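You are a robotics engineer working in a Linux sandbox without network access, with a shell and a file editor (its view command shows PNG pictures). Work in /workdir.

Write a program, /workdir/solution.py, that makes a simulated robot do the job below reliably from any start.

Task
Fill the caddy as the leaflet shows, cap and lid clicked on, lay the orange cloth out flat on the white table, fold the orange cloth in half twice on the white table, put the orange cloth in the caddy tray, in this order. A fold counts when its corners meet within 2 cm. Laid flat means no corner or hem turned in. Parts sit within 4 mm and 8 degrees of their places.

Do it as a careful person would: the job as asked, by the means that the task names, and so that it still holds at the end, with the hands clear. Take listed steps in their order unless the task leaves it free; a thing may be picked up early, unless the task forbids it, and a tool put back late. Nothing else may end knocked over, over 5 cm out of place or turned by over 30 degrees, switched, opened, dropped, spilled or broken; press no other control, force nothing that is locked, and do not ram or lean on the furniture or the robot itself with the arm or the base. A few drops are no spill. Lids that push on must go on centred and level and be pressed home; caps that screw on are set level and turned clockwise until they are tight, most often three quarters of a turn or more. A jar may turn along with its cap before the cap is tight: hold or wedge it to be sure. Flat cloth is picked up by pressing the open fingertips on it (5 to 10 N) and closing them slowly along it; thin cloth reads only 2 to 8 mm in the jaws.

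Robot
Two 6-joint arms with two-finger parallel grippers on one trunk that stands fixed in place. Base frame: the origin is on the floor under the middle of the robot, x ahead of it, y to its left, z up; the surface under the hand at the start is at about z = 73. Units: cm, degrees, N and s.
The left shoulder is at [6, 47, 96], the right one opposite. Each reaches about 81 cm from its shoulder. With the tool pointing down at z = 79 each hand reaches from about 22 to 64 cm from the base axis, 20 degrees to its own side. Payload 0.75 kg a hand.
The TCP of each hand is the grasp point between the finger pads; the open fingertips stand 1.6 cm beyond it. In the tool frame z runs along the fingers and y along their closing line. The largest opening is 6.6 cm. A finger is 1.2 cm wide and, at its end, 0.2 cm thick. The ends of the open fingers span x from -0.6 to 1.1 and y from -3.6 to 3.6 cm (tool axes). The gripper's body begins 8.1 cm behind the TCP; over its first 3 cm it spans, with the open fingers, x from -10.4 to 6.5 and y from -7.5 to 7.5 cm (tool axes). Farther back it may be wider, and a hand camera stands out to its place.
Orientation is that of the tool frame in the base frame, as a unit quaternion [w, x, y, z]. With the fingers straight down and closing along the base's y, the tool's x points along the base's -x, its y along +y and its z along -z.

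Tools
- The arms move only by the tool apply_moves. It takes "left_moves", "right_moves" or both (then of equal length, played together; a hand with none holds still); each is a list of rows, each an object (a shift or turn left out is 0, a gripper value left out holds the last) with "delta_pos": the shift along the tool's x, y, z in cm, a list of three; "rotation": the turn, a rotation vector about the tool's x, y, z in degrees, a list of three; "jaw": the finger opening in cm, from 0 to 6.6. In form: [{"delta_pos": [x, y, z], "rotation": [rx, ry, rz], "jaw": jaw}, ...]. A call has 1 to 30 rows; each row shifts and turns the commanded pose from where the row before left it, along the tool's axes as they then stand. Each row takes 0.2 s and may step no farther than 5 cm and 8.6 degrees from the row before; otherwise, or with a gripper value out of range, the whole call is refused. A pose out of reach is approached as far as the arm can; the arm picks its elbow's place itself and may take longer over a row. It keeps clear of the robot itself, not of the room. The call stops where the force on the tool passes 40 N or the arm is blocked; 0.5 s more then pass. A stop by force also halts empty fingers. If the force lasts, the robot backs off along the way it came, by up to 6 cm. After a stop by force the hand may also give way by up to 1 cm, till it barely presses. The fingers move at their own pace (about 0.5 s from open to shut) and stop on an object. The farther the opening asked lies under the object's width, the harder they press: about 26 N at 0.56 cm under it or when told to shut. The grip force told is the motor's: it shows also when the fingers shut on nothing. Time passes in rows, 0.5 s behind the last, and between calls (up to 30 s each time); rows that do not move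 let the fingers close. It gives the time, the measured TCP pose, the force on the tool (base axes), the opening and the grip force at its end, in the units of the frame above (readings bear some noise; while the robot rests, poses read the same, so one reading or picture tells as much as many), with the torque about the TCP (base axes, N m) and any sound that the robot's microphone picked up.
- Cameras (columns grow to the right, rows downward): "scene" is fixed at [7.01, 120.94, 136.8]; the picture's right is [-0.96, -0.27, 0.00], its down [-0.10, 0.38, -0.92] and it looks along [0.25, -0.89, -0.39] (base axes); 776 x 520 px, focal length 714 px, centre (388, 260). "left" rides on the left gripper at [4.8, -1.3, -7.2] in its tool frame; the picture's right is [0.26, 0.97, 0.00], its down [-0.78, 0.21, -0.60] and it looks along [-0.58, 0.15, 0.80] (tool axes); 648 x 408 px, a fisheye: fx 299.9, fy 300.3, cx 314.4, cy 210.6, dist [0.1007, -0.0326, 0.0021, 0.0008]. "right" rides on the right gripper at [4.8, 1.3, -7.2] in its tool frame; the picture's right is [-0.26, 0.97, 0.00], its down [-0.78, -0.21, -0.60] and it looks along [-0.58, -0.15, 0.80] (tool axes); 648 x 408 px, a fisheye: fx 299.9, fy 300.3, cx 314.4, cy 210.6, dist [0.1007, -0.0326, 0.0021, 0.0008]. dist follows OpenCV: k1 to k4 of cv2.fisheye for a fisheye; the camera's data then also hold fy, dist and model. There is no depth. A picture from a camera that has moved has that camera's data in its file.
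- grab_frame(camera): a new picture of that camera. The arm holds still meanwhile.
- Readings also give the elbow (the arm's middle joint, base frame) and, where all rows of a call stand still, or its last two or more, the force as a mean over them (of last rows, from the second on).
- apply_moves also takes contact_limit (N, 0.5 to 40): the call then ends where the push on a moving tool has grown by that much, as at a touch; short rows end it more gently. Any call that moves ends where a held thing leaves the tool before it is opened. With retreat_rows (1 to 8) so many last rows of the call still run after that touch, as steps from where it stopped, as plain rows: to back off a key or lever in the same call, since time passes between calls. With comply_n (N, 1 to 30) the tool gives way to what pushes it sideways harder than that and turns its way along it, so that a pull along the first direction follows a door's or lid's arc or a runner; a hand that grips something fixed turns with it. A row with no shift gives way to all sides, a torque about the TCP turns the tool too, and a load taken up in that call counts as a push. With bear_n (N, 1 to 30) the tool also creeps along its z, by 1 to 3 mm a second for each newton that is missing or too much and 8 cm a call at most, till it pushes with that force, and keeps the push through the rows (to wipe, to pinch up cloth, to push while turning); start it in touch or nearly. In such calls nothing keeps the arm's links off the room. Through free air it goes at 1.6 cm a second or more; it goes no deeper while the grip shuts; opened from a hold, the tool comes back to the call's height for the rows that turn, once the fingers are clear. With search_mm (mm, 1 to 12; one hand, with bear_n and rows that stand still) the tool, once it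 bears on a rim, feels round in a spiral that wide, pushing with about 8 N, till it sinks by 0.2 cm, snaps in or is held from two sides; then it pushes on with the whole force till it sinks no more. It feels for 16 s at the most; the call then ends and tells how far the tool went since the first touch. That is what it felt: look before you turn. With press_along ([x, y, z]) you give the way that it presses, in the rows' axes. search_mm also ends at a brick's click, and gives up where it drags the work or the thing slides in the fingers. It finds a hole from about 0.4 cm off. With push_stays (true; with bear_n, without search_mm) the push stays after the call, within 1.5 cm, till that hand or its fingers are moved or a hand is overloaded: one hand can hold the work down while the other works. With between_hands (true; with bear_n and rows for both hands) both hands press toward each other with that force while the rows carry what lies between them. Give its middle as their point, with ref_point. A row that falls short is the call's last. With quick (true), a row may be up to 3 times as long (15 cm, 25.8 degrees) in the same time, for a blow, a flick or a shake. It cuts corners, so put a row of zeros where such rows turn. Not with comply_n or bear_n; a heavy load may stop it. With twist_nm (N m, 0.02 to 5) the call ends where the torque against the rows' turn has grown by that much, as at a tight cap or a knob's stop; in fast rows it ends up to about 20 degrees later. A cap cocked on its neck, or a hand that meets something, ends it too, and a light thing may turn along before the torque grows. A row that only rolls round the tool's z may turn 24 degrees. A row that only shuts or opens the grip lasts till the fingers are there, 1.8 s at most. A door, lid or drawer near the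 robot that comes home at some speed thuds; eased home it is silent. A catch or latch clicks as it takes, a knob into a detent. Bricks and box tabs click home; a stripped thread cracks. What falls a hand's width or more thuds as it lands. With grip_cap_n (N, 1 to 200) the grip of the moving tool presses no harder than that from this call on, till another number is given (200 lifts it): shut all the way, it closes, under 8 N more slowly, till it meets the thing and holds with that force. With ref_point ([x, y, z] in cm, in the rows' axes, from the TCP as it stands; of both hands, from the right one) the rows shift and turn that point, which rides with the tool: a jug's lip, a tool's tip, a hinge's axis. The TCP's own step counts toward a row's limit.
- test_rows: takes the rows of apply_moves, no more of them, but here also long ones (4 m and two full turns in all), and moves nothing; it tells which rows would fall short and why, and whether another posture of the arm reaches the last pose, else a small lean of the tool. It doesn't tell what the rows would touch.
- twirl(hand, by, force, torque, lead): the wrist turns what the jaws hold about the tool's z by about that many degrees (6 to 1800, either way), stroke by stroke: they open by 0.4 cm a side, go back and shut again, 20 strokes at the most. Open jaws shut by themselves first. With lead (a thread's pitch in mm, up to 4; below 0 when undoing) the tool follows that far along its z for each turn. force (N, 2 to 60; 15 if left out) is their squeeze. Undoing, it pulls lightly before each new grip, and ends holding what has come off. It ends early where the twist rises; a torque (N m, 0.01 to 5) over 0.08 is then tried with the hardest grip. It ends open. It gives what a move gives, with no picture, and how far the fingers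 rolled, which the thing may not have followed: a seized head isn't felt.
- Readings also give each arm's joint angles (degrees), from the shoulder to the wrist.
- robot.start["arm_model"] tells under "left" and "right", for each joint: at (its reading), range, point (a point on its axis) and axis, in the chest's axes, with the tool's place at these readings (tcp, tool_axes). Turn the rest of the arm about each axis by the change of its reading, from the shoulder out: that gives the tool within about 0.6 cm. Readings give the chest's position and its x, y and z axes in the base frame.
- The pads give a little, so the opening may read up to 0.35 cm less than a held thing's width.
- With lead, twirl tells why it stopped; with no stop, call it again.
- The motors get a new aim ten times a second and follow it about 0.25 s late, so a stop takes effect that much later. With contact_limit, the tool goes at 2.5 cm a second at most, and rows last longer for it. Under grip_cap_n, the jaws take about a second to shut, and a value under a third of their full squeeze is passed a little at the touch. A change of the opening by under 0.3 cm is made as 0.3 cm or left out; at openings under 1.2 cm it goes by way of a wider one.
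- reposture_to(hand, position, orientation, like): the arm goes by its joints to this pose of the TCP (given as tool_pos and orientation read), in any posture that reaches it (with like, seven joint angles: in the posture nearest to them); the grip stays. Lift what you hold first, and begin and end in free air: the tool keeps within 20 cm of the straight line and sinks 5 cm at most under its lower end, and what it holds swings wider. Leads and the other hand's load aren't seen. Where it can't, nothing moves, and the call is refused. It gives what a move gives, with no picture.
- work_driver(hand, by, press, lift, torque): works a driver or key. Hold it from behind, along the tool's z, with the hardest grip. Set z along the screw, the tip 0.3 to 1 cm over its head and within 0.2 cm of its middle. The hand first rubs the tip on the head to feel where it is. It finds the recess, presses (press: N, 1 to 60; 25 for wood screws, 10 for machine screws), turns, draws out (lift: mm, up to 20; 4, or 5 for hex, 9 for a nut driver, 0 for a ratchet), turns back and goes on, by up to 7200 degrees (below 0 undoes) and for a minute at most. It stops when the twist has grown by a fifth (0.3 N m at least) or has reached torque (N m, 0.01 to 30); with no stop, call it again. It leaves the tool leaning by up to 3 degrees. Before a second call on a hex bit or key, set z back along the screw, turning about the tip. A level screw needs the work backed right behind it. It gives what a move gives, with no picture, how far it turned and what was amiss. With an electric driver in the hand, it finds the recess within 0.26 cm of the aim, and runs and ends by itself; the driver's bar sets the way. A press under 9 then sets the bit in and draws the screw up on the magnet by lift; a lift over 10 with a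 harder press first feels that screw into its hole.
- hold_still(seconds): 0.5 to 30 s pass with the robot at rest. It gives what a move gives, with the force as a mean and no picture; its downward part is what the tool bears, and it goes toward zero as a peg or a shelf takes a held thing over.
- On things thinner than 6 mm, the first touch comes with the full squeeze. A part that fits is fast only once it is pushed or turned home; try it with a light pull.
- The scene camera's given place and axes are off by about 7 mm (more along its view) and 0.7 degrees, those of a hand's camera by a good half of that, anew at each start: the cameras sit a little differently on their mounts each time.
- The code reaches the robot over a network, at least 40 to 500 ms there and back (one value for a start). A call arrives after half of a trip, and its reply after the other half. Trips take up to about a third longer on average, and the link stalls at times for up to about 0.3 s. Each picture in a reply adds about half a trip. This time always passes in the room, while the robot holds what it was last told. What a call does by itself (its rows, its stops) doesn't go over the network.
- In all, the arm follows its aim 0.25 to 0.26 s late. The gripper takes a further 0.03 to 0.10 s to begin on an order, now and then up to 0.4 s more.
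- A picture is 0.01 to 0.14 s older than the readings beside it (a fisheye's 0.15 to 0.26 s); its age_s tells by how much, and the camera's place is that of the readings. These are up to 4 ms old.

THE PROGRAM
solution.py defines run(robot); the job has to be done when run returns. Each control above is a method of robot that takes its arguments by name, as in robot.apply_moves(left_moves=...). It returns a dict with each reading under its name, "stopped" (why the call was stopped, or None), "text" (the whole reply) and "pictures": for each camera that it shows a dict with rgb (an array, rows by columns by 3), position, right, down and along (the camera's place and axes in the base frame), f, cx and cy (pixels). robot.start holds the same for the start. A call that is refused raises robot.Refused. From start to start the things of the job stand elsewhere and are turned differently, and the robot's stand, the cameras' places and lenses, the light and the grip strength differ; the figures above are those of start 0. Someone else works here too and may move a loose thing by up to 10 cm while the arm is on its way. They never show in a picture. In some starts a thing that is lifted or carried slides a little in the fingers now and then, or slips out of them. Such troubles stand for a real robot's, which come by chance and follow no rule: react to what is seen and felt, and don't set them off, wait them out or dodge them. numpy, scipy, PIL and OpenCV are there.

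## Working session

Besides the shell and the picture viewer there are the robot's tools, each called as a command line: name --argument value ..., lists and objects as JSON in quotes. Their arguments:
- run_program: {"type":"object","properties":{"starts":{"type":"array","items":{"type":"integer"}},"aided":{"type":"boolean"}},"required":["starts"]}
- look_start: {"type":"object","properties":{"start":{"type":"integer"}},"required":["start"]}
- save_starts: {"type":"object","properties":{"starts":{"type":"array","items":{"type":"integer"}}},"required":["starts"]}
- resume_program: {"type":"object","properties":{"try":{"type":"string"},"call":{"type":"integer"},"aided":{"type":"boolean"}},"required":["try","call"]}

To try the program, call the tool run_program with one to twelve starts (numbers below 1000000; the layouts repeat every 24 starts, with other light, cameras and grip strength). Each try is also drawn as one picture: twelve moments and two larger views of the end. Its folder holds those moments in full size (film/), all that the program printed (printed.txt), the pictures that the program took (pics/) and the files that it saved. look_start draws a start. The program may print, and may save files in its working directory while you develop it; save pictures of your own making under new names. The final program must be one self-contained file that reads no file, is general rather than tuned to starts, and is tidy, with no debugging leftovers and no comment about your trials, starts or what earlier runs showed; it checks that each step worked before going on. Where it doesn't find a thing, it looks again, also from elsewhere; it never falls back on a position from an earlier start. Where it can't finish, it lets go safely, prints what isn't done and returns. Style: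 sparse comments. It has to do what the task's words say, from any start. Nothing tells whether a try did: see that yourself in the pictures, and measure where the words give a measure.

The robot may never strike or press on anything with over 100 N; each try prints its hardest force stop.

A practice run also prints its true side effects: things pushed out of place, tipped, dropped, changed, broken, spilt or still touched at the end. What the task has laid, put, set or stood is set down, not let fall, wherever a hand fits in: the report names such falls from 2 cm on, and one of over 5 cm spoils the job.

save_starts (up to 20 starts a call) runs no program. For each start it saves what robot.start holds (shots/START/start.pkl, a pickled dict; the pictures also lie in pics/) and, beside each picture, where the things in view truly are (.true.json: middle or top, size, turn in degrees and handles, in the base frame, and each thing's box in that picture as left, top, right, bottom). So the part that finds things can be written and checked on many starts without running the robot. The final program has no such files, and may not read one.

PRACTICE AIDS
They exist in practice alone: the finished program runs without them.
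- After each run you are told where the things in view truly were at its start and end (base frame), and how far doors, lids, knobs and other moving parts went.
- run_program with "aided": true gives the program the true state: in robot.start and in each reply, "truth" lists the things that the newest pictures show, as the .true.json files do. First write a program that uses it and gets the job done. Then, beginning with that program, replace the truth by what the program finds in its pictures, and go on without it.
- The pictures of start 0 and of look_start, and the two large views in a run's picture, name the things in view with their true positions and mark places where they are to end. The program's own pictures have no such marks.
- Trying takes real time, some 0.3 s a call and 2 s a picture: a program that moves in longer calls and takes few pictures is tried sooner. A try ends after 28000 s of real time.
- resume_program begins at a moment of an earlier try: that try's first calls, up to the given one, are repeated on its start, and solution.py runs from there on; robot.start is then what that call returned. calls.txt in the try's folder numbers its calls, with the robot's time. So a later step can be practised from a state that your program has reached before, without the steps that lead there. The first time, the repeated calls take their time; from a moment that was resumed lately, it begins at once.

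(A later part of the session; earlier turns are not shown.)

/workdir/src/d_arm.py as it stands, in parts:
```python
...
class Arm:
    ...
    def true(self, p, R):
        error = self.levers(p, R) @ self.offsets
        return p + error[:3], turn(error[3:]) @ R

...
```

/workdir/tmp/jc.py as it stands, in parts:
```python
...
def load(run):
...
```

View /workdir/tmp/m.png

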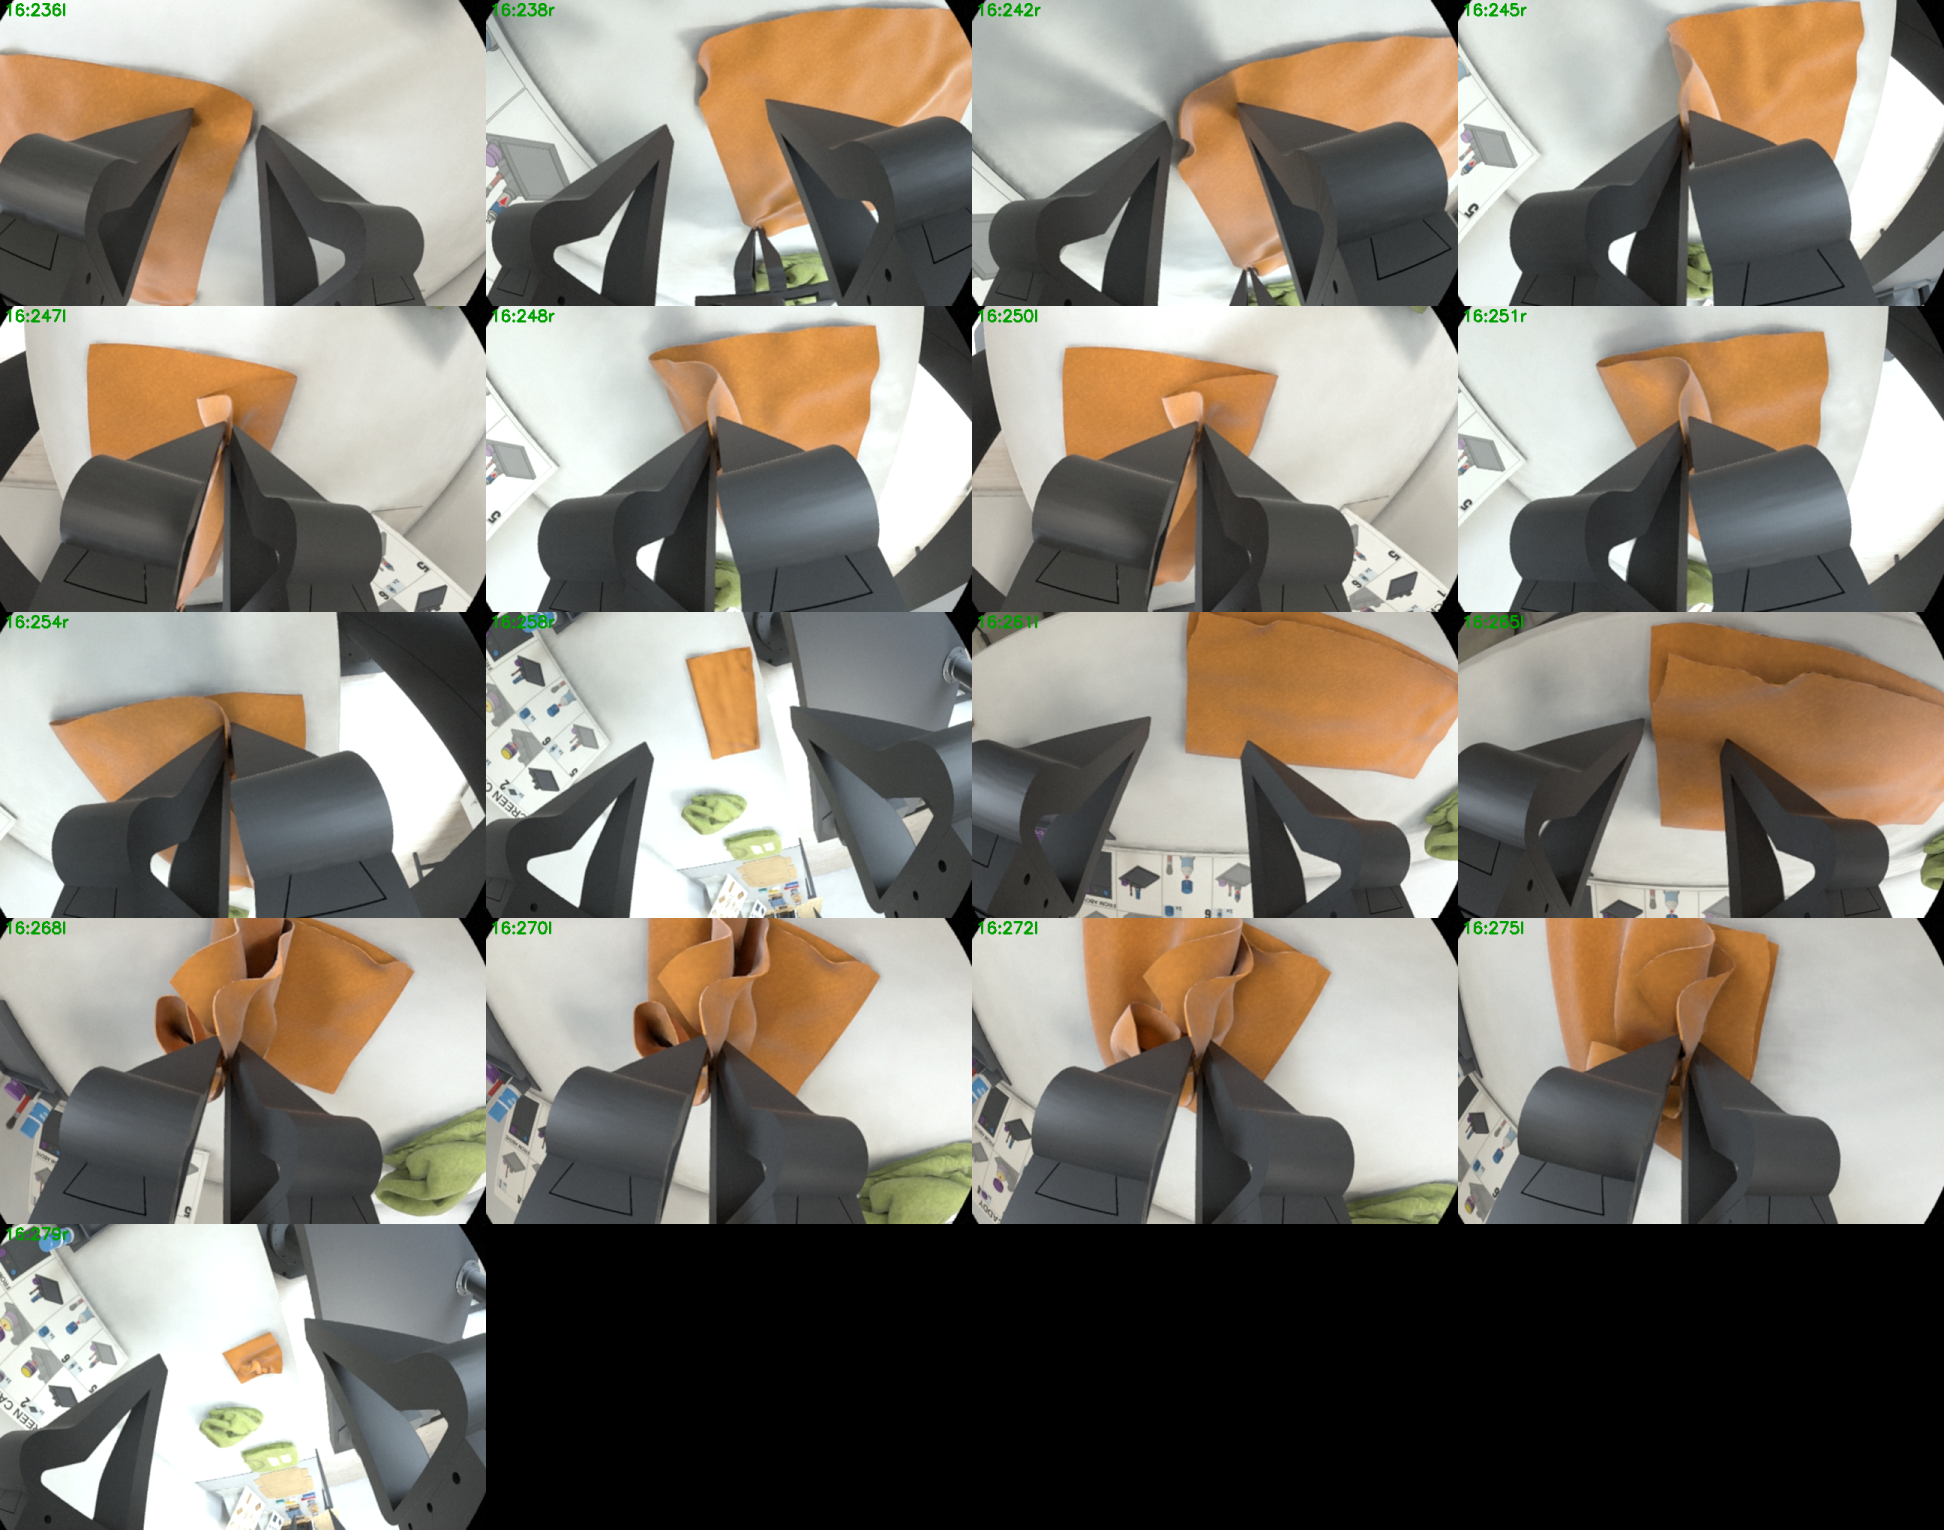

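```bash
cd /workdir && ls runs | tr '\n' ' '; cat exp/scoop.py; for r in runs/01[3-7]_* runs/02[01]_* runs/02[4-7]_*; do echo "== $r"; (cat $r/notes.txt 2>/dev/null || cat $r/printed.txt) | cut -c1-220 | tail -14; done | head -150
```

```text
003_start0 004_start0 004_start1 004_start12 005_start2 005_start3 005_start4 005_start5 006_start0 006_start4 007_start0 007_start16 007_start19 007_start3 007_start7 007_start9 008_start0 008_start1 008_start17 008_start9 009_start0 009_start1 009_start10 009_start14 009_start2 009_start3 009_start4 009_start8 009_start9 010_start0 010_start1 010_start10 010_start14 010_start2 010_start3 010_start5 010_start6 010_start7 010_start9 011_start3 012_start7 013_start3 014_start3 015_start3 016_start3 017_start3 018_start3 019_start3 020_start3 021_start3 022_start3 023_start3 024_start3 025_start0 025_start1 025_start12 025_start13 025_start16 025_start19 025_start2 025_start21 025_start22 025_start4 025_start5 025_start7 026_start0 026_start1 026_start21 027_start0 027_start1 028_start0 028_start1 028_start2 029_start0 029_start12 029_start13 029_start16 029_start17 029_start2 029_start5 029_start7 030_start10 030_start13 030_start17 030_start21 030_start3 030_start36 030_start4 030_start6 030_start8 030_start9 031_start3 032_start7 033_start0 033_start16 033_start17 033_start2 033_start21 033_start3 033_start36 033_start4 033_start5 033_start7 033_start8 033_start9 
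def scoop_pose(p, way, yaw, lean, opening):
    rad = math.radians(lean)
    return tip_pose(at(p, TABLE) + opening / 2 * at(math.cos(rad) * way, math.sin(rad)), yaw, lean * way)


def lower_tip(arm):
    return min((arm.tip + s * arm.gap / 2 * arm.R[:, 1] for s in (-1, 1)), key=lambda p: p[2])


def scoop(c, arm, p, way, yaw, lean=25, depth=0.8, opening=3.5, sink=1.0, pics=True):
    q = scoop_pose(p - 1.6 * way, way, yaw, lean, opening)
    arm.go(raised(q, max(8, min(14, arm.aim[2] - q[2]))), raised(q, 4), raised(q, 0.8), jaw=opening, step=4.8)
    arm.press(5, rest=6)
    finger = lower_tip(arm)
    sheet = Sheet([arm.look()], level=finger[2] + 0.15)
    s = np.arange(0, 6, 0.1); inside = sheet.depth(finger[:2] + s[:, None] * way) > 0
    far = s[inside.argmax()] if inside.any() else 1.6
    lag = (arm.aim - arm.now)[:2] @ way
    arm.go(arm.aim + np.r_[(far + depth + 0.7 - lag) * way, 0.15, 0, 0, 0], step=0.5, rest=1)
    if pics: arm.look()
    tell(c, 'SCOOP %s lean %d op %.1f z %.2f far %.1f slid %.1f dz %.2f F %s' % (arm.side[0], lean, opening, finger[2], far, (lower_tip(arm) - finger)[:2] @ way, (lower_tip(arm) - finger)[2], arm.force.round()))
    n = int(opening / 0.6) + 1; drop = sink * opening / 2 * math.sin(math.radians(lean))
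    rows = arm.rows([raised(arm.aim, -drop * (k + 1) / n) for k in range(n)] + [raised(arm.aim, -drop)] * 2)
    c.play({arm: [dict(r, jaw=float(max(0, opening * (1 - (k + 1) / n)))) for k, r in enumerate(rows)]})
    if pics: arm.look()
    tell(c, '   shut')
    return arm.now


def unscoop(c, ways):
    c.go({arm: [arm.aim] for arm in ways}, jaw=1.3, rest=1)
    c.go({arm: [arm.aim + np.r_[-2.5 * way, 0.3, 0, 0, 0], arm.aim + np.r_[-3.5 * way, 3, 0, 0, 0], arm.aim + np.r_[-3.5 * way, 8, 0, 0, 0]] for arm, way in ways.items()}, step=1.5)
== runs/013_start3
36   released L [30.4 44.1 98.2] 6.56 R [38.7 -9.8 81.3] 6.6 | [34.7 10.  73.6] [ 35.5 -15.9  73.1] [ 33.8 -13.5  74.5] [34.7  7.7 73.3]
40 scoop L [40.3 10.3 73.5] 3.94 R [ 30.9 -44.   98.4] 6.6 | [34.7 10.  73.6] [ 35.5 -15.9  73.1] [ 33.8 -13.5  74.5] [34.7  7.7 73.3]
42   slid L [40.9  9.2 73.5] 3.96 R [ 30.9 -44.   98.3] 6.6 | [34.7 10.  73.6] [ 35.5 -15.9  73.1] [ 33.8 -13.5  74.5] [34.7  7.7 73.3]
44   slid L [41.   7.8 73.5] 3.96 R [ 30.8 -44.   98.3] 6.6 | [34.7 10.  73.6] [ 35.5 -15.9  73.1] [ 33.8 -13.5  74.5] [34.7  7.7 73.3]
46   slid L [41.   6.3 73.6] 3.96 R [ 30.8 -44.   98.3] 6.6 | [34.9 10.2 73.1] [ 35.5 -15.9  73.1] [ 33.8 -13.5  74.5] [34.8  7.7 73.2]
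48   shut L [40.3  5.5 73.5] 0.2 R [ 30.8 -44.   98.3] 6.6 | [35.2  9.8 73.5] [ 35.5 -16.1  73.1] [ 33.8 -13.7  74.4] [34.9  7.3 73.5]
50   lifted L [40.2  5.5 79.4] 0.2 R [ 30.8 -44.   98.3] 6.6 | [37.5 10.6 77.7] [ 34.5 -14.8  73.1] [ 33.5 -12.5  74.5] [36.2  8.9 77.7]
spine 45.93
61 across spine L [30.3 43.4 98.5] 3.01 R [44.2 -6.  73.2] 5.02 | [34.9 11.9 73.1] [ 34.5 -14.8  73.1] [ 33.5 -12.4  74.4] [34.7 10.2 73.2]
63   jaw 3.0 L [30.2 43.4 98.5] 3.01 R [44.3 -5.9 73.2] 3.01 | [34.7 11.6 73.1] [ 35.1 -14.7  73.1] [ 34.3 -12.2  74.4] [34.6  9.8 73.2]
65   jaw 1.2 L [30.2 43.4 98.5] 3.01 R [44.6 -5.9 73.2] 1.09 | [34.7 11.2 73.1] [ 35.7 -14.9  73.1] [ 35.3 -12.5  74.1] [34.7  9.4 73.2]
67   jaw 0.0 L [30.2 43.4 98.5] 3.01 R [44.6 -6.  73.2] 0.83 | [34.7 11.2 73.1] [ 35.7 -14.9  73.1] [ 35.4 -12.5  74.1] [34.7  9.3 73.2]
69   lifted L [30.2 43.4 98.5] 3.01 R [43.9 -6.8 78.1] 0.8 | [36.2 10.6 73.1] [ 35.6 -16.1  73.1] [ 35.4 -14.1  73.3] [36.   8.8 73.2]
72   released L [30.2 43.4 98.5] 3.01 R [43.8 -6.9 80.8] 4.96 | [36.3 11.3 73.1] [ 33.6 -15.8  73.1] [ 33.5 -14.1  73.3] [35.9  9.5 73.2]
== runs/014_start3
119 page 0.35 lean 27 L [33.9 16.8 77.7] 0.0 R [ 30.6 -43.9  98.1] 6.6 | [32.  22.3 73.2] [36.1 -4.7 73.1] [33.4 -3.6 73.1] [32.1 23.5 73.4]
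122 STOP left hand out of rea
122 page 0.55 lean 26 L [34.4 12.6 80.8] 0.0 R [ 30.6 -43.9  98.1] 6.6 | [32.  22.3 73.2] [36.1 -4.7 73.1] [33.4 -3.6 73.1] [32.1 23.5 73.4]
123 STOP left hand out of rea
123 page 0.72 lean 27 L [34.8 10.  82. ] 0.0 R [ 30.6 -43.9  98.2] 6.6 | [32.  22.3 73.2] [36.1 -4.7 73.1] [33.4 -3.6 73.1] [32.1 23.5 73.4]
126 STOP left hand out of rea
126 page 0.87 lean 28 L [35.1  7.7 81.6] 0.0 R [ 30.7 -43.9  98.2] 6.6 | [32.  22.3 73.2] [36.1 -4.7 73.1] [33.4 -3.6 73.1] [32.1 23.5 73.4]
127 STOP left hand out of rea
127 page 0.97 lean 28 L [35.5  5.  80.6] 0.0 R [ 30.7 -43.9  98.2] 6.6 | [32.  22.3 73.2] [36.1 -4.7 73.1] [33.4 -3.6 73.1] [32.1 23.5 73.4]
130 STOP left hand out of rea
130 page 1.00 lean 28 L [35.7  2.8 79.3] 0.0 R [ 30.7 -43.9  98.2] 6.6 | [32.  22.3 73.2] [36.1 -4.7 73.1] [33.4 -3.6 73.1] [32.1 23.5 73.4]
134 released L [36.1 -1.5 86.3] 1.5 R [ 30.7 -43.9  98.2] 6.6 | [32.  22.3 73.2] [36.1 -4.7 73.1] [33.4 -3.6 73.1] [32.1 23.5 73.4]
135 STOP left hand out of rea
138 STOP left hand out of rea
== runs/015_start3
12 s 4 z 16 L [30.4 44.1 98.2] 6.56 R [42.1 -8.4 87.4] 0.17 | [35.4 12.6 73.6] [ 35.2 -14.2  73.1] [ 39.3 -11.9  84.5] [35.7 10.  73.2]
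13 s 3 z 28 L [30.4 44.1 98.2] 6.56 R [ 42.6  -8.8 100.7] 0.17 | [36.5 -3.8 73.7] [36.8 -9.5 83. ] [ 41.8 -13.7  99.4] [ 38.1 -12.   74.4]
16 s -3 z 28 L [30.4 44.1 98.2] 6.56 R [ 42.7 -14.3  99.9] 0.17 | [36.2 -6.4 73.1] [ 37.1 -23.8  83.2] [ 43.9 -18.4  98.7] [ 40.  -18.6  73.6]
17 s -3 z 25 L [30.4 44.1 98.2] 6.56 R [ 42.5 -14.5  96.9] 0.17 | [36.2 -6.6 73.1] [ 36.7 -18.8  78.4] [ 43.5 -18.3  95.1] [ 38.8 -18.8  73.1]
18 s 0 z 22 L [30.4 44.1 98.2] 6.56 R [ 42.4 -12.   95.2] 0.17 | [36.2 -6.6 73.1] [ 37.5 -15.7  76.3] [ 43.7 -15.7  93.5] [ 38.5 -18.9  73.6]
21 s 4 z 19 L [30.4 44.1 98.2] 6.56 R [42.5 -8.  92.2] 0.15 | [36.2 -6.6 73.1] [ 38.5 -13.8  73.7] [ 44.7 -10.7  90.2] [ 38.3 -19.   73.9]
22 s 9 z 16 L [30.4 44.1 98.2] 6.56 R [42.7 -3.  88.9] 0.15 | [36.2 -6.5 73.1] [ 38.4 -14.4  73.5] [44.6 -6.4 86.8] [ 38.3 -19.   73.7]
25 s 11 z 12 L [30.4 44.1 98.2] 6.56 R [42.1 -0.8 84.5] 0.15 | [36.2 -6.5 73.1] [ 38.4 -15.1  73.5] [43.7 -4.3 82.1] [ 38.3 -19.   73.8]
26 s 8 z 9 L [30.4 44.1 98.2] 6.56 R [42.1 -3.5 80.4] 0.15 | [36.2 -6.5 73.1] [ 38.5 -15.3  73.7] [41.8 -6.4 76.9] [ 38.3 -19.   73.7]
29 s 4 z 5 L [30.4 44.1 98.2] 6.56 R [41.9 -7.5 77.2] 0.15 | [36.2 -6.5 73.1] [ 38.5 -15.4  73.6] [40.8 -7.6 74. ] [ 38.3 -19.   73.7]
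32 near L [30.4 44.1 98.2] 6.56 R [39.3 -7.7 74.8] 0.15 | [36.2 -6.5 73. ] [ 38.4 -15.3  73.5] [40.6 -7.6 73.9] [ 38.3 -19.   73.7]
34 down L [30.4 44.1 98.2] 6.56 R [39.1 -7.9 73.8] 0.15 | [36.2 -6.6 73. ] [ 38.3 -15.4  73.5] [40.7 -7.6 73.8] [ 38.2 -19.   73.7]
37 released L [30.4 44.1 98.2] 6.56 R [ 38.7 -11.8  80.2] 1.26 | [35.8 -9.5 73.1] [ 38.3 -18.4  73.5] [ 40.3 -10.8  73.7] [ 38.3 -21.8  73.8]
44 SURVEY 1 area 0.25 open 0.25 [ 35.8  -9.5  73.1  38.3 -18.4  73.5  40.3 -10.8  73.7  38.3 -21.8  73.8] flat False stray 3.89
== runs/016_start3
61    lifted L [42.4 11.4 80.2] 1.28 R [ 42.4 -11.3  75.4] 0.19 | [61.2 12.3 73.1] [ 59.5 -15.   73.1] [ 36.3 -14.5  73.8] [35.  11.  73.7]
65    released L [42.4 11.3 80.2] 1.28 R [ 42.1 -14.3  79.7] 1.29 | [61.2 12.3 73.1] [ 60.  -14.9  73.1] [ 35.4 -14.8  73.4] [35.  11.  73.7]
68 SURVEY 1 area 0.89 open 0.90 [ 61.2  12.3  73.1  60.  -14.9  73.1  35.4 -14.8  73.4  35.   11.   73.7] flat False stray 2.02
PINCH l roll -4 read -3.8 z 73.19 72.95 gap 0.0 left side [ 0.  -2.2] right side [0. 0.]
PINCH l roll 4 read 4.0 z 73.0 72.96 gap 0.0 left side [0.  1.9] right side [0.2 1.1]
PINCH l roll -2 read -1.85 z 73.09 72.93 gap 0.17 left side [0.2 0.6] right side [0.  0.2]
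PINCH l roll 2 read 1.82 z 72.99 72.95 gap 0.2 left side [0.3 0.6] right side [0.2 0.9]
PINCH l roll 0 read -0.34 z 73.03 72.93 gap 0.12 left side [0. 0.] right side [ 0.  -0.3]
PINCH r roll -4 read -4.77 z 73.3 73.13 gap 0.0 left side [-0.3 -1.3] right side [-0.1 -1.9]
PINCH r roll 4 read 3.49 z 73.26 73.13 gap 0.0 left side [0. 0.] right side [0.2 1.2]
PINCH r roll -2 read -2.71 z 73.21 73.16 gap 0.12 left side [-0.6  0. ] right side [-0.7 -1.2]
PINCH r roll 2 read 1.42 z 73.17 73.13 gap 0.2 left side [0. 0.] right side [ 0.2 -0.1]
PINCH r roll 0 read 0.04 z 73.14 73.14 gap 0.22 left side [-1.3 -0.2] right side [ 0.8 -0.8]
133 SURVEY 2 area 0.86 open 0.88 [ 61.7  10.9  73.1  58.6 -15.1  73.1  35.1 -15.3  73.3  35.2  11.4  73.7] flat False stray 2.6
== runs/017_start3
33 s 22.2 z 0.7 L [ 37.3  31.3 106. ] 6.56 R [35.8  8.6 74.1] 0.88 | [35.3 12.3 73.4] [ 36.5 -14.8  73.1] [ 37.  -14.5  73.2] [35.9 10.2 73.3]
37 released L [ 37.3  31.3 106. ] 6.56 R [35.6  8.1 78.8] 4.98 | [35.1 11.9 73.6] [ 36.5 -14.8  73.1] [ 37.  -14.5  73.2] [35.9  9.5 73.2]
39 SURVEY 2 area 0.49 open 0.50 [ 35.1  11.9  73.6  36.5 -14.8  73.1  37.  -14.5  73.2  35.9   9.5  73.2] flat False stray 0.56
box [ 35.5  11.6  36.1 -15.7  49.7 -15.4  49.1  11.9]
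45 EDGE planned [ 42.9 -15.5] seen [ 42.9 -14.7] off [ 0.05 -0.53  0.06] L [30.3 43.9 98.3] 6.56 R [ 42.9 -13.8  73.3] 4.51 | [35.1 11.9 73.6] [ 36.5 -14.8  73.1] [ 37.  -14.5  73.2] [35.9  9.5 73.2]
47   shut L [30.3 43.9 98.3] 6.56 R [ 43.4 -13.3  73.1] 0.2 | [35.1 11.9 73.6] [ 36.8 -15.   73.1] [ 37.4 -15.   73.8] [35.9  9.4 73.2]
48 stow 0 L [30.3 43.9 98.3] 6.56 R [ 43.  -14.8  76.6] 0.19 | [35.7 11.1 73.6] [ 35.7 -15.9  73.1] [ 36.9 -15.5  77.4] [36.3  8.6 73.2]
51 stow 1 L [30.3 43.9 98.3] 6.56 R [ 49.  -18.1  79.4] 0.19 | [37.4  7.9 73.8] [ 36.1 -18.9  73.1] [ 42.9 -19.5  79.1] [37.2  3.4 73.3]
52 stow 2 L [30.3 43.9 98.2] 6.56 R [ 49.4 -25.8  80.1] 0.19 | [43.3  2.5 73.7] [ 38.2 -20.4  73.1] [ 43.3 -26.7  79.7] [42.1 -2.1 73.3]
55 stow 3 L [30.3 43.9 98.2] 6.56 R [ 49.6 -31.9  79.2] 0.19 | [45.2 -2.6 73.8] [ 43.  -19.   73.6] [ 43.4 -32.4  78.8] [43.6 -7.2 73.3]
56 stow 4 L [30.3 43.9 98.2] 6.56 R [ 50.  -34.7  77.3] 0.19 | [45.5 -5.  73.7] [ 43.4 -20.6  75.3] [ 43.9 -35.2  76.8] [43.9 -9.7 73.2]
57 stow 5 L [30.3 43.9 98.2] 6.56 R [ 50.  -35.4  74.8] 0.19 | [45.7 -5.4 73.8] [ 43.5 -21.1  75. ] [ 43.8 -36.   74.4] [ 44.  -10.   73.2]
60 released L [30.3 43.9 98.2] 6.56 R [ 49.2 -35.7  80.3] 4.56 | [45.7 -5.4 73.8] [ 43.5 -21.1  75. ] [ 43.9 -35.8  73.7] [ 44.  -10.   73.2]
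tray [ 50.3 -30.   73. ]
== runs/020_start3
10 s 1 z 6 L [22.2 18.  94.2] 6.56 R [ 42.2 -11.2  77.2] 0.24 | [35.5 10.2 73.6] [ 37.9 -15.2  76.4] [ 37.5 -14.2  77.7] [35.9  8.  73.3]
14 s 4 z 15 L [22.2 18.1 94.2] 6.56 R [42.5 -8.5 86. ] 0.24 | [35.5  7.7 73.7] [ 38.6 -12.8  85.5] [ 37.5 -10.9  86.6] [35.9  5.5 73.3]
15 s 3 z 25 L [22.2 18.1 94.2] 6.56 R [42.5 -8.6 96.1] 0.24 | [36.  -6.3 73.1] [ 38.4 -13.   95.9] [ 37.4 -11.   96.6] [37.2 -8.3 73.6]
19 s -3 z 25 L [22.2 18.1 94.2] 6.56 R [ 42.8 -14.6  96.7] 0.24 | [ 36.7 -14.9  73.1] [ 39.2 -19.3  96.5] [ 37.8 -17.2  97.1] [ 38.  -16.6  74. ]
20 s -3 z 22 L [22.2 18.1 94.2] 6.56 R [ 42.8 -14.7  94.6] 0.24 | [ 36.6 -14.8  73.1] [ 38.8 -19.   94.1] [ 37.6 -17.   94.8] [ 37.6 -15.9  73.1]
21 s 0 z 20 L [22.2 18.1 94.2] 6.56 R [ 42.7 -12.2  92.5] 0.24 | [ 36.6 -14.7  73.1] [ 38.9 -16.6  92.1] [ 37.6 -14.6  92.8] [ 37.5 -15.4  73.2]
25 s 4 z 17 L [22.2 18.1 94.2] 6.56 R [42.5 -8.2 89.5] 0.24 | [ 36.6 -14.6  73.1] [ 38.9 -12.9  89.1] [ 37.5 -10.7  89.8] [ 37.5 -15.2  73.2]
26 s 9 z 13 L [22.2 18.1 94.2] 6.56 R [42.4 -3.4 85.9] 0.24 | [ 36.6 -14.7  73.1] [38.8 -8.1 85.5] [37.4 -5.8 86.1] [ 37.9 -14.9  73.2]
30 s 11 z 10 L [22.2 18.1 94.2] 6.56 R [42.4 -1.4 82.4] 0.24 | [ 36.6 -14.7  73.1] [38.4 -5.7 81.8] [37.4 -3.7 82.3] [ 37.9 -14.9  73.2]
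31 s 9 z 7 L [22.2 18.1 94.2] 6.56 R [41.8 -3.2 78. ] 0.24 | [ 36.6 -14.7  73.1] [37.5 -6.4 76.4] [36.6 -4.6 78. ] [ 37.9 -14.9  73.2]
35 s 6 z 4 L [22.2 18.1 94.2] 6.56 R [41.8 -6.2 75.2] 0.24 | [ 36.6 -14.7  73.1] [37.1 -8.8 73.4] [36.8 -8.1 75.2] [ 37.9 -14.9  73.2]
39 s 4 z 1 L [22.2 18.1 94.2] 6.56 R [42.  -7.6 73.3] 0.24 | [ 36.6 -14.7  73.1] [ 36.3 -10.3  73.3] [36.9 -9.9 73.8] [ 37.9 -14.9  73.2]
43 released L [22.2 18.1 94.2] 6.56 R [42.1 -8.3 79. ] 5.51 | [ 36.9 -15.1  73.1] [35.9 -8.4 73.1] [36.5 -8.7 73.4] [ 38.4 -15.3  73.2]
48 SURVEY 1 area 0.27 open 0.27 [ 36.9 -15.1  73.1  35.9  -8.4  73.1  36.5  -8.7  73.4  38.4 -15.3  73.2] flat False stray 1.0
== runs/021_start3
19 b -0.5 z 26.6 L [24.   6.2 94.2] 6.56 R [ 42.8 -16.6  98.3] 0.26 | [ 37.6 -15.5  73.1] [ 37.8 -13.7  98.5] [ 38.5 -11.9  97.2] [ 38.4 -17.3  74.2]
20 b 0.0 z 22.6 L [24.   6.2 94.2] 6.56 R [ 43.  -16.5  95.4] 0.26 | [ 37.7 -15.4  73.1] [ 37.7 -14.1  95. ] [ 38.2 -12.1  94.4] [ 38.7 -17.   73.1]
21 b 3.5 z 20.1 L [24.   6.2 94.2] 6.56 R [ 42.6 -13.2  92.6] 0.26 | [ 37.8 -15.2  73.1] [ 37.5 -10.8  91.8] [37.8 -8.9 91.4] [ 38.7 -16.8  73.2]
25 b 8.0 z 17.1 L [24.   6.2 94.2] 6.56 R [42.5 -8.8 89.7] 0.26 | [ 37.8 -15.1  73.1] [37.4 -6.6 88.4] [37.5 -4.8 88.2] [ 38.7 -16.7  73.1]
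26 b 12.5 z 13.1 L [24.   6.2 94.2] 6.56 R [42.4 -4.4 85.6] 0.26 | [ 37.8 -15.1  73.1] [37.4 -2.4 84.1] [37.2 -1.2 83.7] [ 38.7 -16.6  73.2]
30 share 1.00 z 10.1 L [24.   6.2 94.2] 6.56 R [43.2 -3.6 82.6] 0.26 | [ 37.7 -15.1  73.1] [38.2 -1.3 81.3] [38.  -0.1 80.9] [ 38.6 -16.6  73.2]
31 share 0.65 z 7.9 L [24.   6.2 94.2] 6.56 R [43.2 -7.1 79.1] 0.26 | [ 37.7 -15.1  73.1] [37.7 -6.5 78. ] [38.  -3.4 78.8] [ 38.6 -16.6  73.2]
35 share 0.30 z 4.9 L [24.   6.2 94.2] 6.56 R [ 43.1 -10.6  76.3] 0.26 | [ 37.7 -15.1  73.1] [ 37.7 -10.2  74.9] [37.6 -8.3 76.9] [ 38.6 -16.6  73.2]
36 share 0.08 z 2.5 L [24.   6.2 94.2] 6.56 R [ 43.1 -12.7  74.2] 0.26 | [ 37.8 -15.1  73.1] [ 37.6 -11.9  73.4] [ 38.  -11.2  73.9] [ 38.7 -16.6  73.1]
40 share 0.00 z 0.6 L [24.   6.2 94.1] 6.56 R [ 43.9 -13.2  73.4] 0.26 | [ 38.8 -15.4  73.1] [ 38.4 -11.9  73.3] [ 39.1 -11.3  73.4] [ 39.8 -17.   73.2]
44 opened L [24.   6.2 94.1] 6.56 R [ 44.  -14.5  73.2] 4.1 | [ 39.5 -16.8  73.1] [ 38.4 -11.2  73.4] [ 38.5 -11.1  74. ] [ 40.4 -18.7  73.2]
45 released L [24.   6.2 94.1] 6.56 R [ 43.7 -15.5  78.8] 4.15 | [ 39.4 -16.7  73.1] [ 38.2 -11.4  73.1] [ 37.7 -11.7  73.9] [ 40.3 -18.7  73.2]
SPREAD 7.6
54 SURVEY 1 area 0.22 open 0.24 [ 39.4 -16.7  73.1  38.2 -11.4  73.1  37.7 -11.7  73.9  40.3 -18.7  73.2] flat False stray 1.31
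== runs/024_start3
65    page L [31.8  4.6 83. ] 0.19 | [27.2 19.2 69.4] [29.  -7.1 68.7] [31.1  4.4 84.1] [32.9 19.2 73.1]
69    land 0.68 l seen (array([25.9, 20.9]), 72) L [31.8 11.7 79.9] 0.19 | [27.3 19.3 69.4] [27.4 -5.7 73.3] [31.3 11.8 81. ] [32.9 19.3 73.1]
71    land 0.38 l seen (array([25.7, 20.2]), 75) L [31.1 12.8 77.4] 0.19 | [27.2 19.3 69.4] [23.5 -1.7 70.7] [30.8 13.2 78.5] [32.9 19.4 73.1]
72    near L [31.3 13.6 76.5] 0.19 | [27.2 19.3 69.4] [23.1 -1.1 70.8] [31.1 14.1 77.6] [32.9 19.4 73.1]
74    down [array([31.9, 16.1])] L [31.3 13.6 76.5] 0.19 | [27.2 19.3 69.4] [23.1 -1.1 70.8] [31.1 14.1 77.6] [32.9 19.4 73.1]
77    off L [31.3 13.7 76.5] 1.58 | [27.3 19.3 69.4] [23.3 -1.3 70.5] [33.7 18.6 74.3] [32.9 19.5 73.1]
SPREAD [ 1.7  6.7  8.1 21.  22.8 23.1]
81 SURVEY 3 area 0.31 open 0.35 [27.3 19.3 69.4 23.3 -1.3 70.5 33.7 18.6 74.3 32.9 19.5 73.1] flat False stray 2.34
88  HEM r roll 2 tilt [0. 2.] corner [24.7 -2.8] False depth 3.75 inset 5.75 level -0.16 GAP 0.0
96  HEM r roll 0 tilt [-0.  0.] corner [24.3 -2.5] False depth 3.77 inset 6.44 level -0.3 GAP 0.0
104 STOP stopped in row 10 (right hand): the force on the tool passed its limit at 40 N (the readin
105  HEM r roll 4 tilt [1. 5.] corner [24.5 -2.7] False depth 4.13 inset 5.96 level -0.07 GAP 0.15
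SPREAD [ 1.7  6.7  8.1 21.  22.8 23.1]
tray [ 50.3 -30.   73. ]
== runs/025_start0
CAL R 3 resid 1.94 twists [[4.0, 0.3, -6.0], [3.1, 1.7, -5.7], [4.2, -1.0, -6.1]] z [0.36 1.48 0.66]
CAL R 3 resid 1.61 twists [[4.0, 0.8, -6.7], [3.2, 1.1, -6.7], [4.3, -1.1, -7.2]] z [0.69 0.89 0.52]
CAL R 3 resid 1.91 twists [[4.8, -0.4, -6.4], [3.1, 0.8, -6.5], [4.2, -1.2, -7.1]] z [-0.22  0.66  0.46]
== runs/025_start1
CAL R 3 resid 0.93 twists [[1.6, 1.8, -3.5], [2.2, 1.3, -2.7], [2.0, 1.8, -3.6]] z [0.17 1.64 0.32]
CAL L [ 0.2   2.13 -0.32] [0.16 0.58 1.12]
CAL L [-0.49  1.5   0.42] [-0.02  0.09  0.03]
caddy err [ 0.52 -0.57] -4.75
== runs/025_start12
CAL R 3 resid 2.04 twists [[0.5, -2.1, -3.7], [0.5, -2.7, -3.9], [0.3, -2.2, -3.7]] z [0.48 0.93 0.21]
CAL R 3 resid 2.4 twists [[1.5, -2.7, -3.4], [0.7, -2.1, -3.9], [0.2, -2.0, -3.7]] z [0.12 1.63 0.41]
CAL R 3 resid 2.11 twists [[0.8, -1.9, -4.2], [0.8, -2.8, -4.2], [0.2, -2.5, -4.0]] z [0.66 1.1  0.11]
== runs/025_start13
CAL R 3 resid 1.93 twists [[0.3, 1.0, -0.7], [-1.7, 2.1, -2.3], [1.2, 1.4, -0.8]] z [0.18 1.97 0.35]
CAL R 3 resid 0.43 twists [[0.8, 1.1, 0.6], [-0.3, 1.5, 0.3], [0.9, 0.5, 0.1]] z [ 0.01  0.34 -0.47]
CAL L [ 1.15 -1.69  3.57] [0.03 0.31 0.09]
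CAL L [ 1.54 -1.91  3.74] [-0.03  0.01  0.01]
caddy err [0.1  0.57] 0.53
== runs/025_start16
CAL R 3 resid 1.88 twists [[-0.8, 0.1, 1.4], [-1.9, 0.6, 0.1], [0.0, 0.4, 1.1]] z [ 0.16  2.14 -0.18]
CAL R 3 resid 0.35 twists [[-0.4, 0.8, 2.4], [-1.4, 0.2, 2.3], [-0.4, 0.9, 2.3]] z [0.64 0.39 0.19]
CAL L [ 2.1  -0.65 -3.31] [-0.5   0.77  0.16]
CAL L [ 2.46 -0.54 -3.25] [-0.01  0.07 -0.03]
caddy err [-0.16  0.47] 0.59
== runs/025_start19
CAL R 3 resid 1.87 twists [[-1.2, -0.3, 0.5], [-2.6, -0.0, -0.8], [-0.8, 1.0, 0.4]] z [0.03 1.9  0.2 ]
CAL R 3 resid 1.76 twists [[-1.5, 0.8, -0.3], [-2.4, 0.2, -1.4], [-1.0, 1.3, -0.1]] z [0.82 2.2  0.33]
CAL R 3 resid 2.05 twists [[-0.9, -0.5, -0.4], [-2.9, -0.1, -1.5], [-0.9, 1.3, -0.2]] z [-0.18  1.77  0.34]
== runs/025_start2
```

```bash
cd /workdir && cat tmp/lay.py | head -20; python3 - <<'EOF'
import json,glob
for s in range(24):
    T={}
    for f in glob.glob('shots/%d/pics/*.true.json'%s):
        d=json.load(open(f))
        for t in (d if isinstance(d,list) else d.get('things',d.get('truth',[]))): T[t['name']]=t
    if s==0: print(list(T))
    g=lambda k: (T[k].get('centre') or T[k].get('top')) if k in T else None
    print(s,[ (k[:9],g(k)) for k in T if 'caddy' in k and 'tray' in k or 'leaf' in k or 'shirt' in k or 'cloth' in k])
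EOF
```

```text
import json,glob,numpy as np
for s in range(24):
    T={}
    for f in glob.glob(f'shots/{s}/pics/*.true.json'):
        d=json.load(open(f)); d=d if isinstance(d,list) else d.get('things',d)
        for t in d: T[t['name']]=t
    g=lambda n:(np.round((T[n].get('centre') or T[n].get('top') or T[n].get('middle'))[:2]).astype(int).tolist() if n in T else None)
    print(s,'tray',g('caddy tray'),'stand',g('brush stand'),'tin',g('putty tin'),'lid',g('putty lid'),'spray',g('screen spray'),'cap',g('spray cap'),'cloth',g('orange cloth'),'leaf',g('leaflet'),'shirt',g('green t-shirt'), [n for n in T if n not in ('caddy tray','brush stand','putty tin','putty lid','screen spray','spray cap','orange cloth','leaflet','green t-shirt','white table','dust brush','cleaning caddy')])
['screen spray', 'dust brush', 'putty tin', 'spray cap', 'putty lid', 'orange cloth', 'white table', 'caddy tray', 'brush stand', 'cleaning caddy', 'leaflet', 'green t-shirt']
0 [('orange cl', [53.6, 0.9, 74.7]), ('caddy tra', [45.3, -25.0, 73.6]), ('leaflet', [77.2, -3.2, 86.3]), ('green t-s', [50.2, 49.2, 76.5])]
1 [('orange cl', [54.5, -11.1, 74.5]), ('caddy tra', [45.3, -35.0, 73.6])]
2 [('orange cl', [57.7, -3.4, 74.9]), ('caddy tra', [50.3, -30.0, 73.6])]
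3 [('orange cl', [55.2, -5.3, 75.1]), ('caddy tra', [50.3, -30.0, 73.6])]
4 [('orange cl', [48.9, 9.7, 74.8]), ('caddy tra', [45.3, -20.0, 73.6]), ('leaflet', [74.0, -4.1, 86.3])]
5 [('orange cl', [52.7, 2.6, 74.3]), ('caddy tra', [45.3, -20.0, 73.6])]
6 [('orange cl', [51.2, -1.9, 74.9]), ('caddy tra', [45.3, -25.0, 73.6]), ('leaflet', [75.9, -13.9, 86.3])]
7 [('orange cl', [52.0, -16.9, 74.4]), ('caddy tra', [45.3, -40.0, 73.6]), ('green t-s', [50.2, 34.1, 76.5])]
8 [('orange cl', [56.6, -7.7, 75.1]), ('caddy tra', [45.3, -30.0, 73.6]), ('leaflet', [74.5, -11.1, 86.3])]
9 [('orange cl', [53.0, -12.6, 75.1]), ('caddy tra', [45.3, -35.0, 73.6]), ('green t-s', [50.2, 39.1, 76.5])]
10 [('orange cl', [51.2, -9.7, 74.7]), ('caddy tra', [45.3, -35.0, 73.6])]
11 [('orange cl', [54.3, -0.2, 74.7]), ('caddy tra', [45.3, -25.0, 73.6]), ('leaflet', [74.4, -7.2, 86.3])]
12 [('orange cl', [57.5, 1.3, 74.6]), ('caddy tra', [50.3, -25.0, 73.6])]
13 [('orange cl', [49.4, -0.2, 74.4]), ('caddy tra', [45.3, -25.0, 73.6])]
14 [('orange cl', [47.6, -1.8, 74.8]), ('caddy tra', [45.3, -25.0, 73.6]), ('leaflet', [75.6, -4.4, 86.3])]
15 [('orange cl', [55.9, -7.6, 74.7]), ('caddy tra', [45.3, -30.0, 73.6])]
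16 [('orange cl', [52.8, -12.6, 74.7]), ('caddy tra', [45.3, -40.0, 73.6]), ('leaflet', [74.4, -22.7, 86.3])]
17 [('orange cl', [51.4, 8.1, 74.5]), ('caddy tra', [45.3, -20.0, 73.6]), ('leaflet', [76.3, -1.2, 86.3])]
18 [('orange cl', [50.9, -11.1, 74.8]), ('caddy tra', [45.3, -35.0, 73.6])]
19 [('orange cl', [53.8, -1.9, 74.4]), ('caddy tra', [45.3, -30.0, 73.6]), ('leaflet', [75.0, -19.2, 86.3])]
20 [('orange cl', [53.4, 1.2, 75.0]), ('caddy tra', [45.3, -25.0, 73.6]), ('leaflet', [73.9, -13.9, 86.3])]
21 [('orange cl', [60.8, -4.2, 74.8]), ('caddy tra', [50.3, -30.0, 73.6]), ('leaflet', [79.0, -15.5, 86.3])]
22 [('orange cl', [53.2, -6.6, 74.6]), ('caddy tra', [45.3, -30.0, 73.6]), ('leaflet', [71.9, -20.5, 86.3])]
23 [('orange cl', [53.1, -2.2, 74.7]), ('caddy tra', [45.3, -25.0, 73.6]), ('leaflet', [72.6, -11.2, 86.3])]
```

```bash
cd /workdir && ls runs/033_start16/film | head -30; python3 - <<'EOF'
import cv2,numpy as np,glob
im=cv2.imread('start0/pics/000_scene.png'); print(im.shape)
fs=sorted(glob.glob('runs/033_start17/film/*'))
print([ (f,cv2.imread(f).shape) for f in fs][:3])
a=cv2.resize(im[40:340,200:600],None,fx=2.2,fy=2.2,interpolation=cv2.INTER_CUBIC)
ims=[cv2.resize(cv2.imread(f),(880,660)) for f in fs[5:10]]
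cv2.imwrite('tmp/m.png',np.vstack([np.hstack([a,ims[0]]),np.hstack(ims[1:3])]))
EOF
```

```text
00_0s.png
01_29s.png
02_53s.png
03_78s.png
04_102s.png
05_132s.png
06_169s.png
07_218s.png
08_284s.png
09_355s.png
10_439s.png
11_520s.png
(520, 776, 3)
[('runs/033_start17/film/00_0s.png', (400, 640, 3)), ('runs/033_start17/film/01_29s.png', (400, 640, 3)), ('runs/033_start17/film/02_66s.png', (400, 640, 3))]
```

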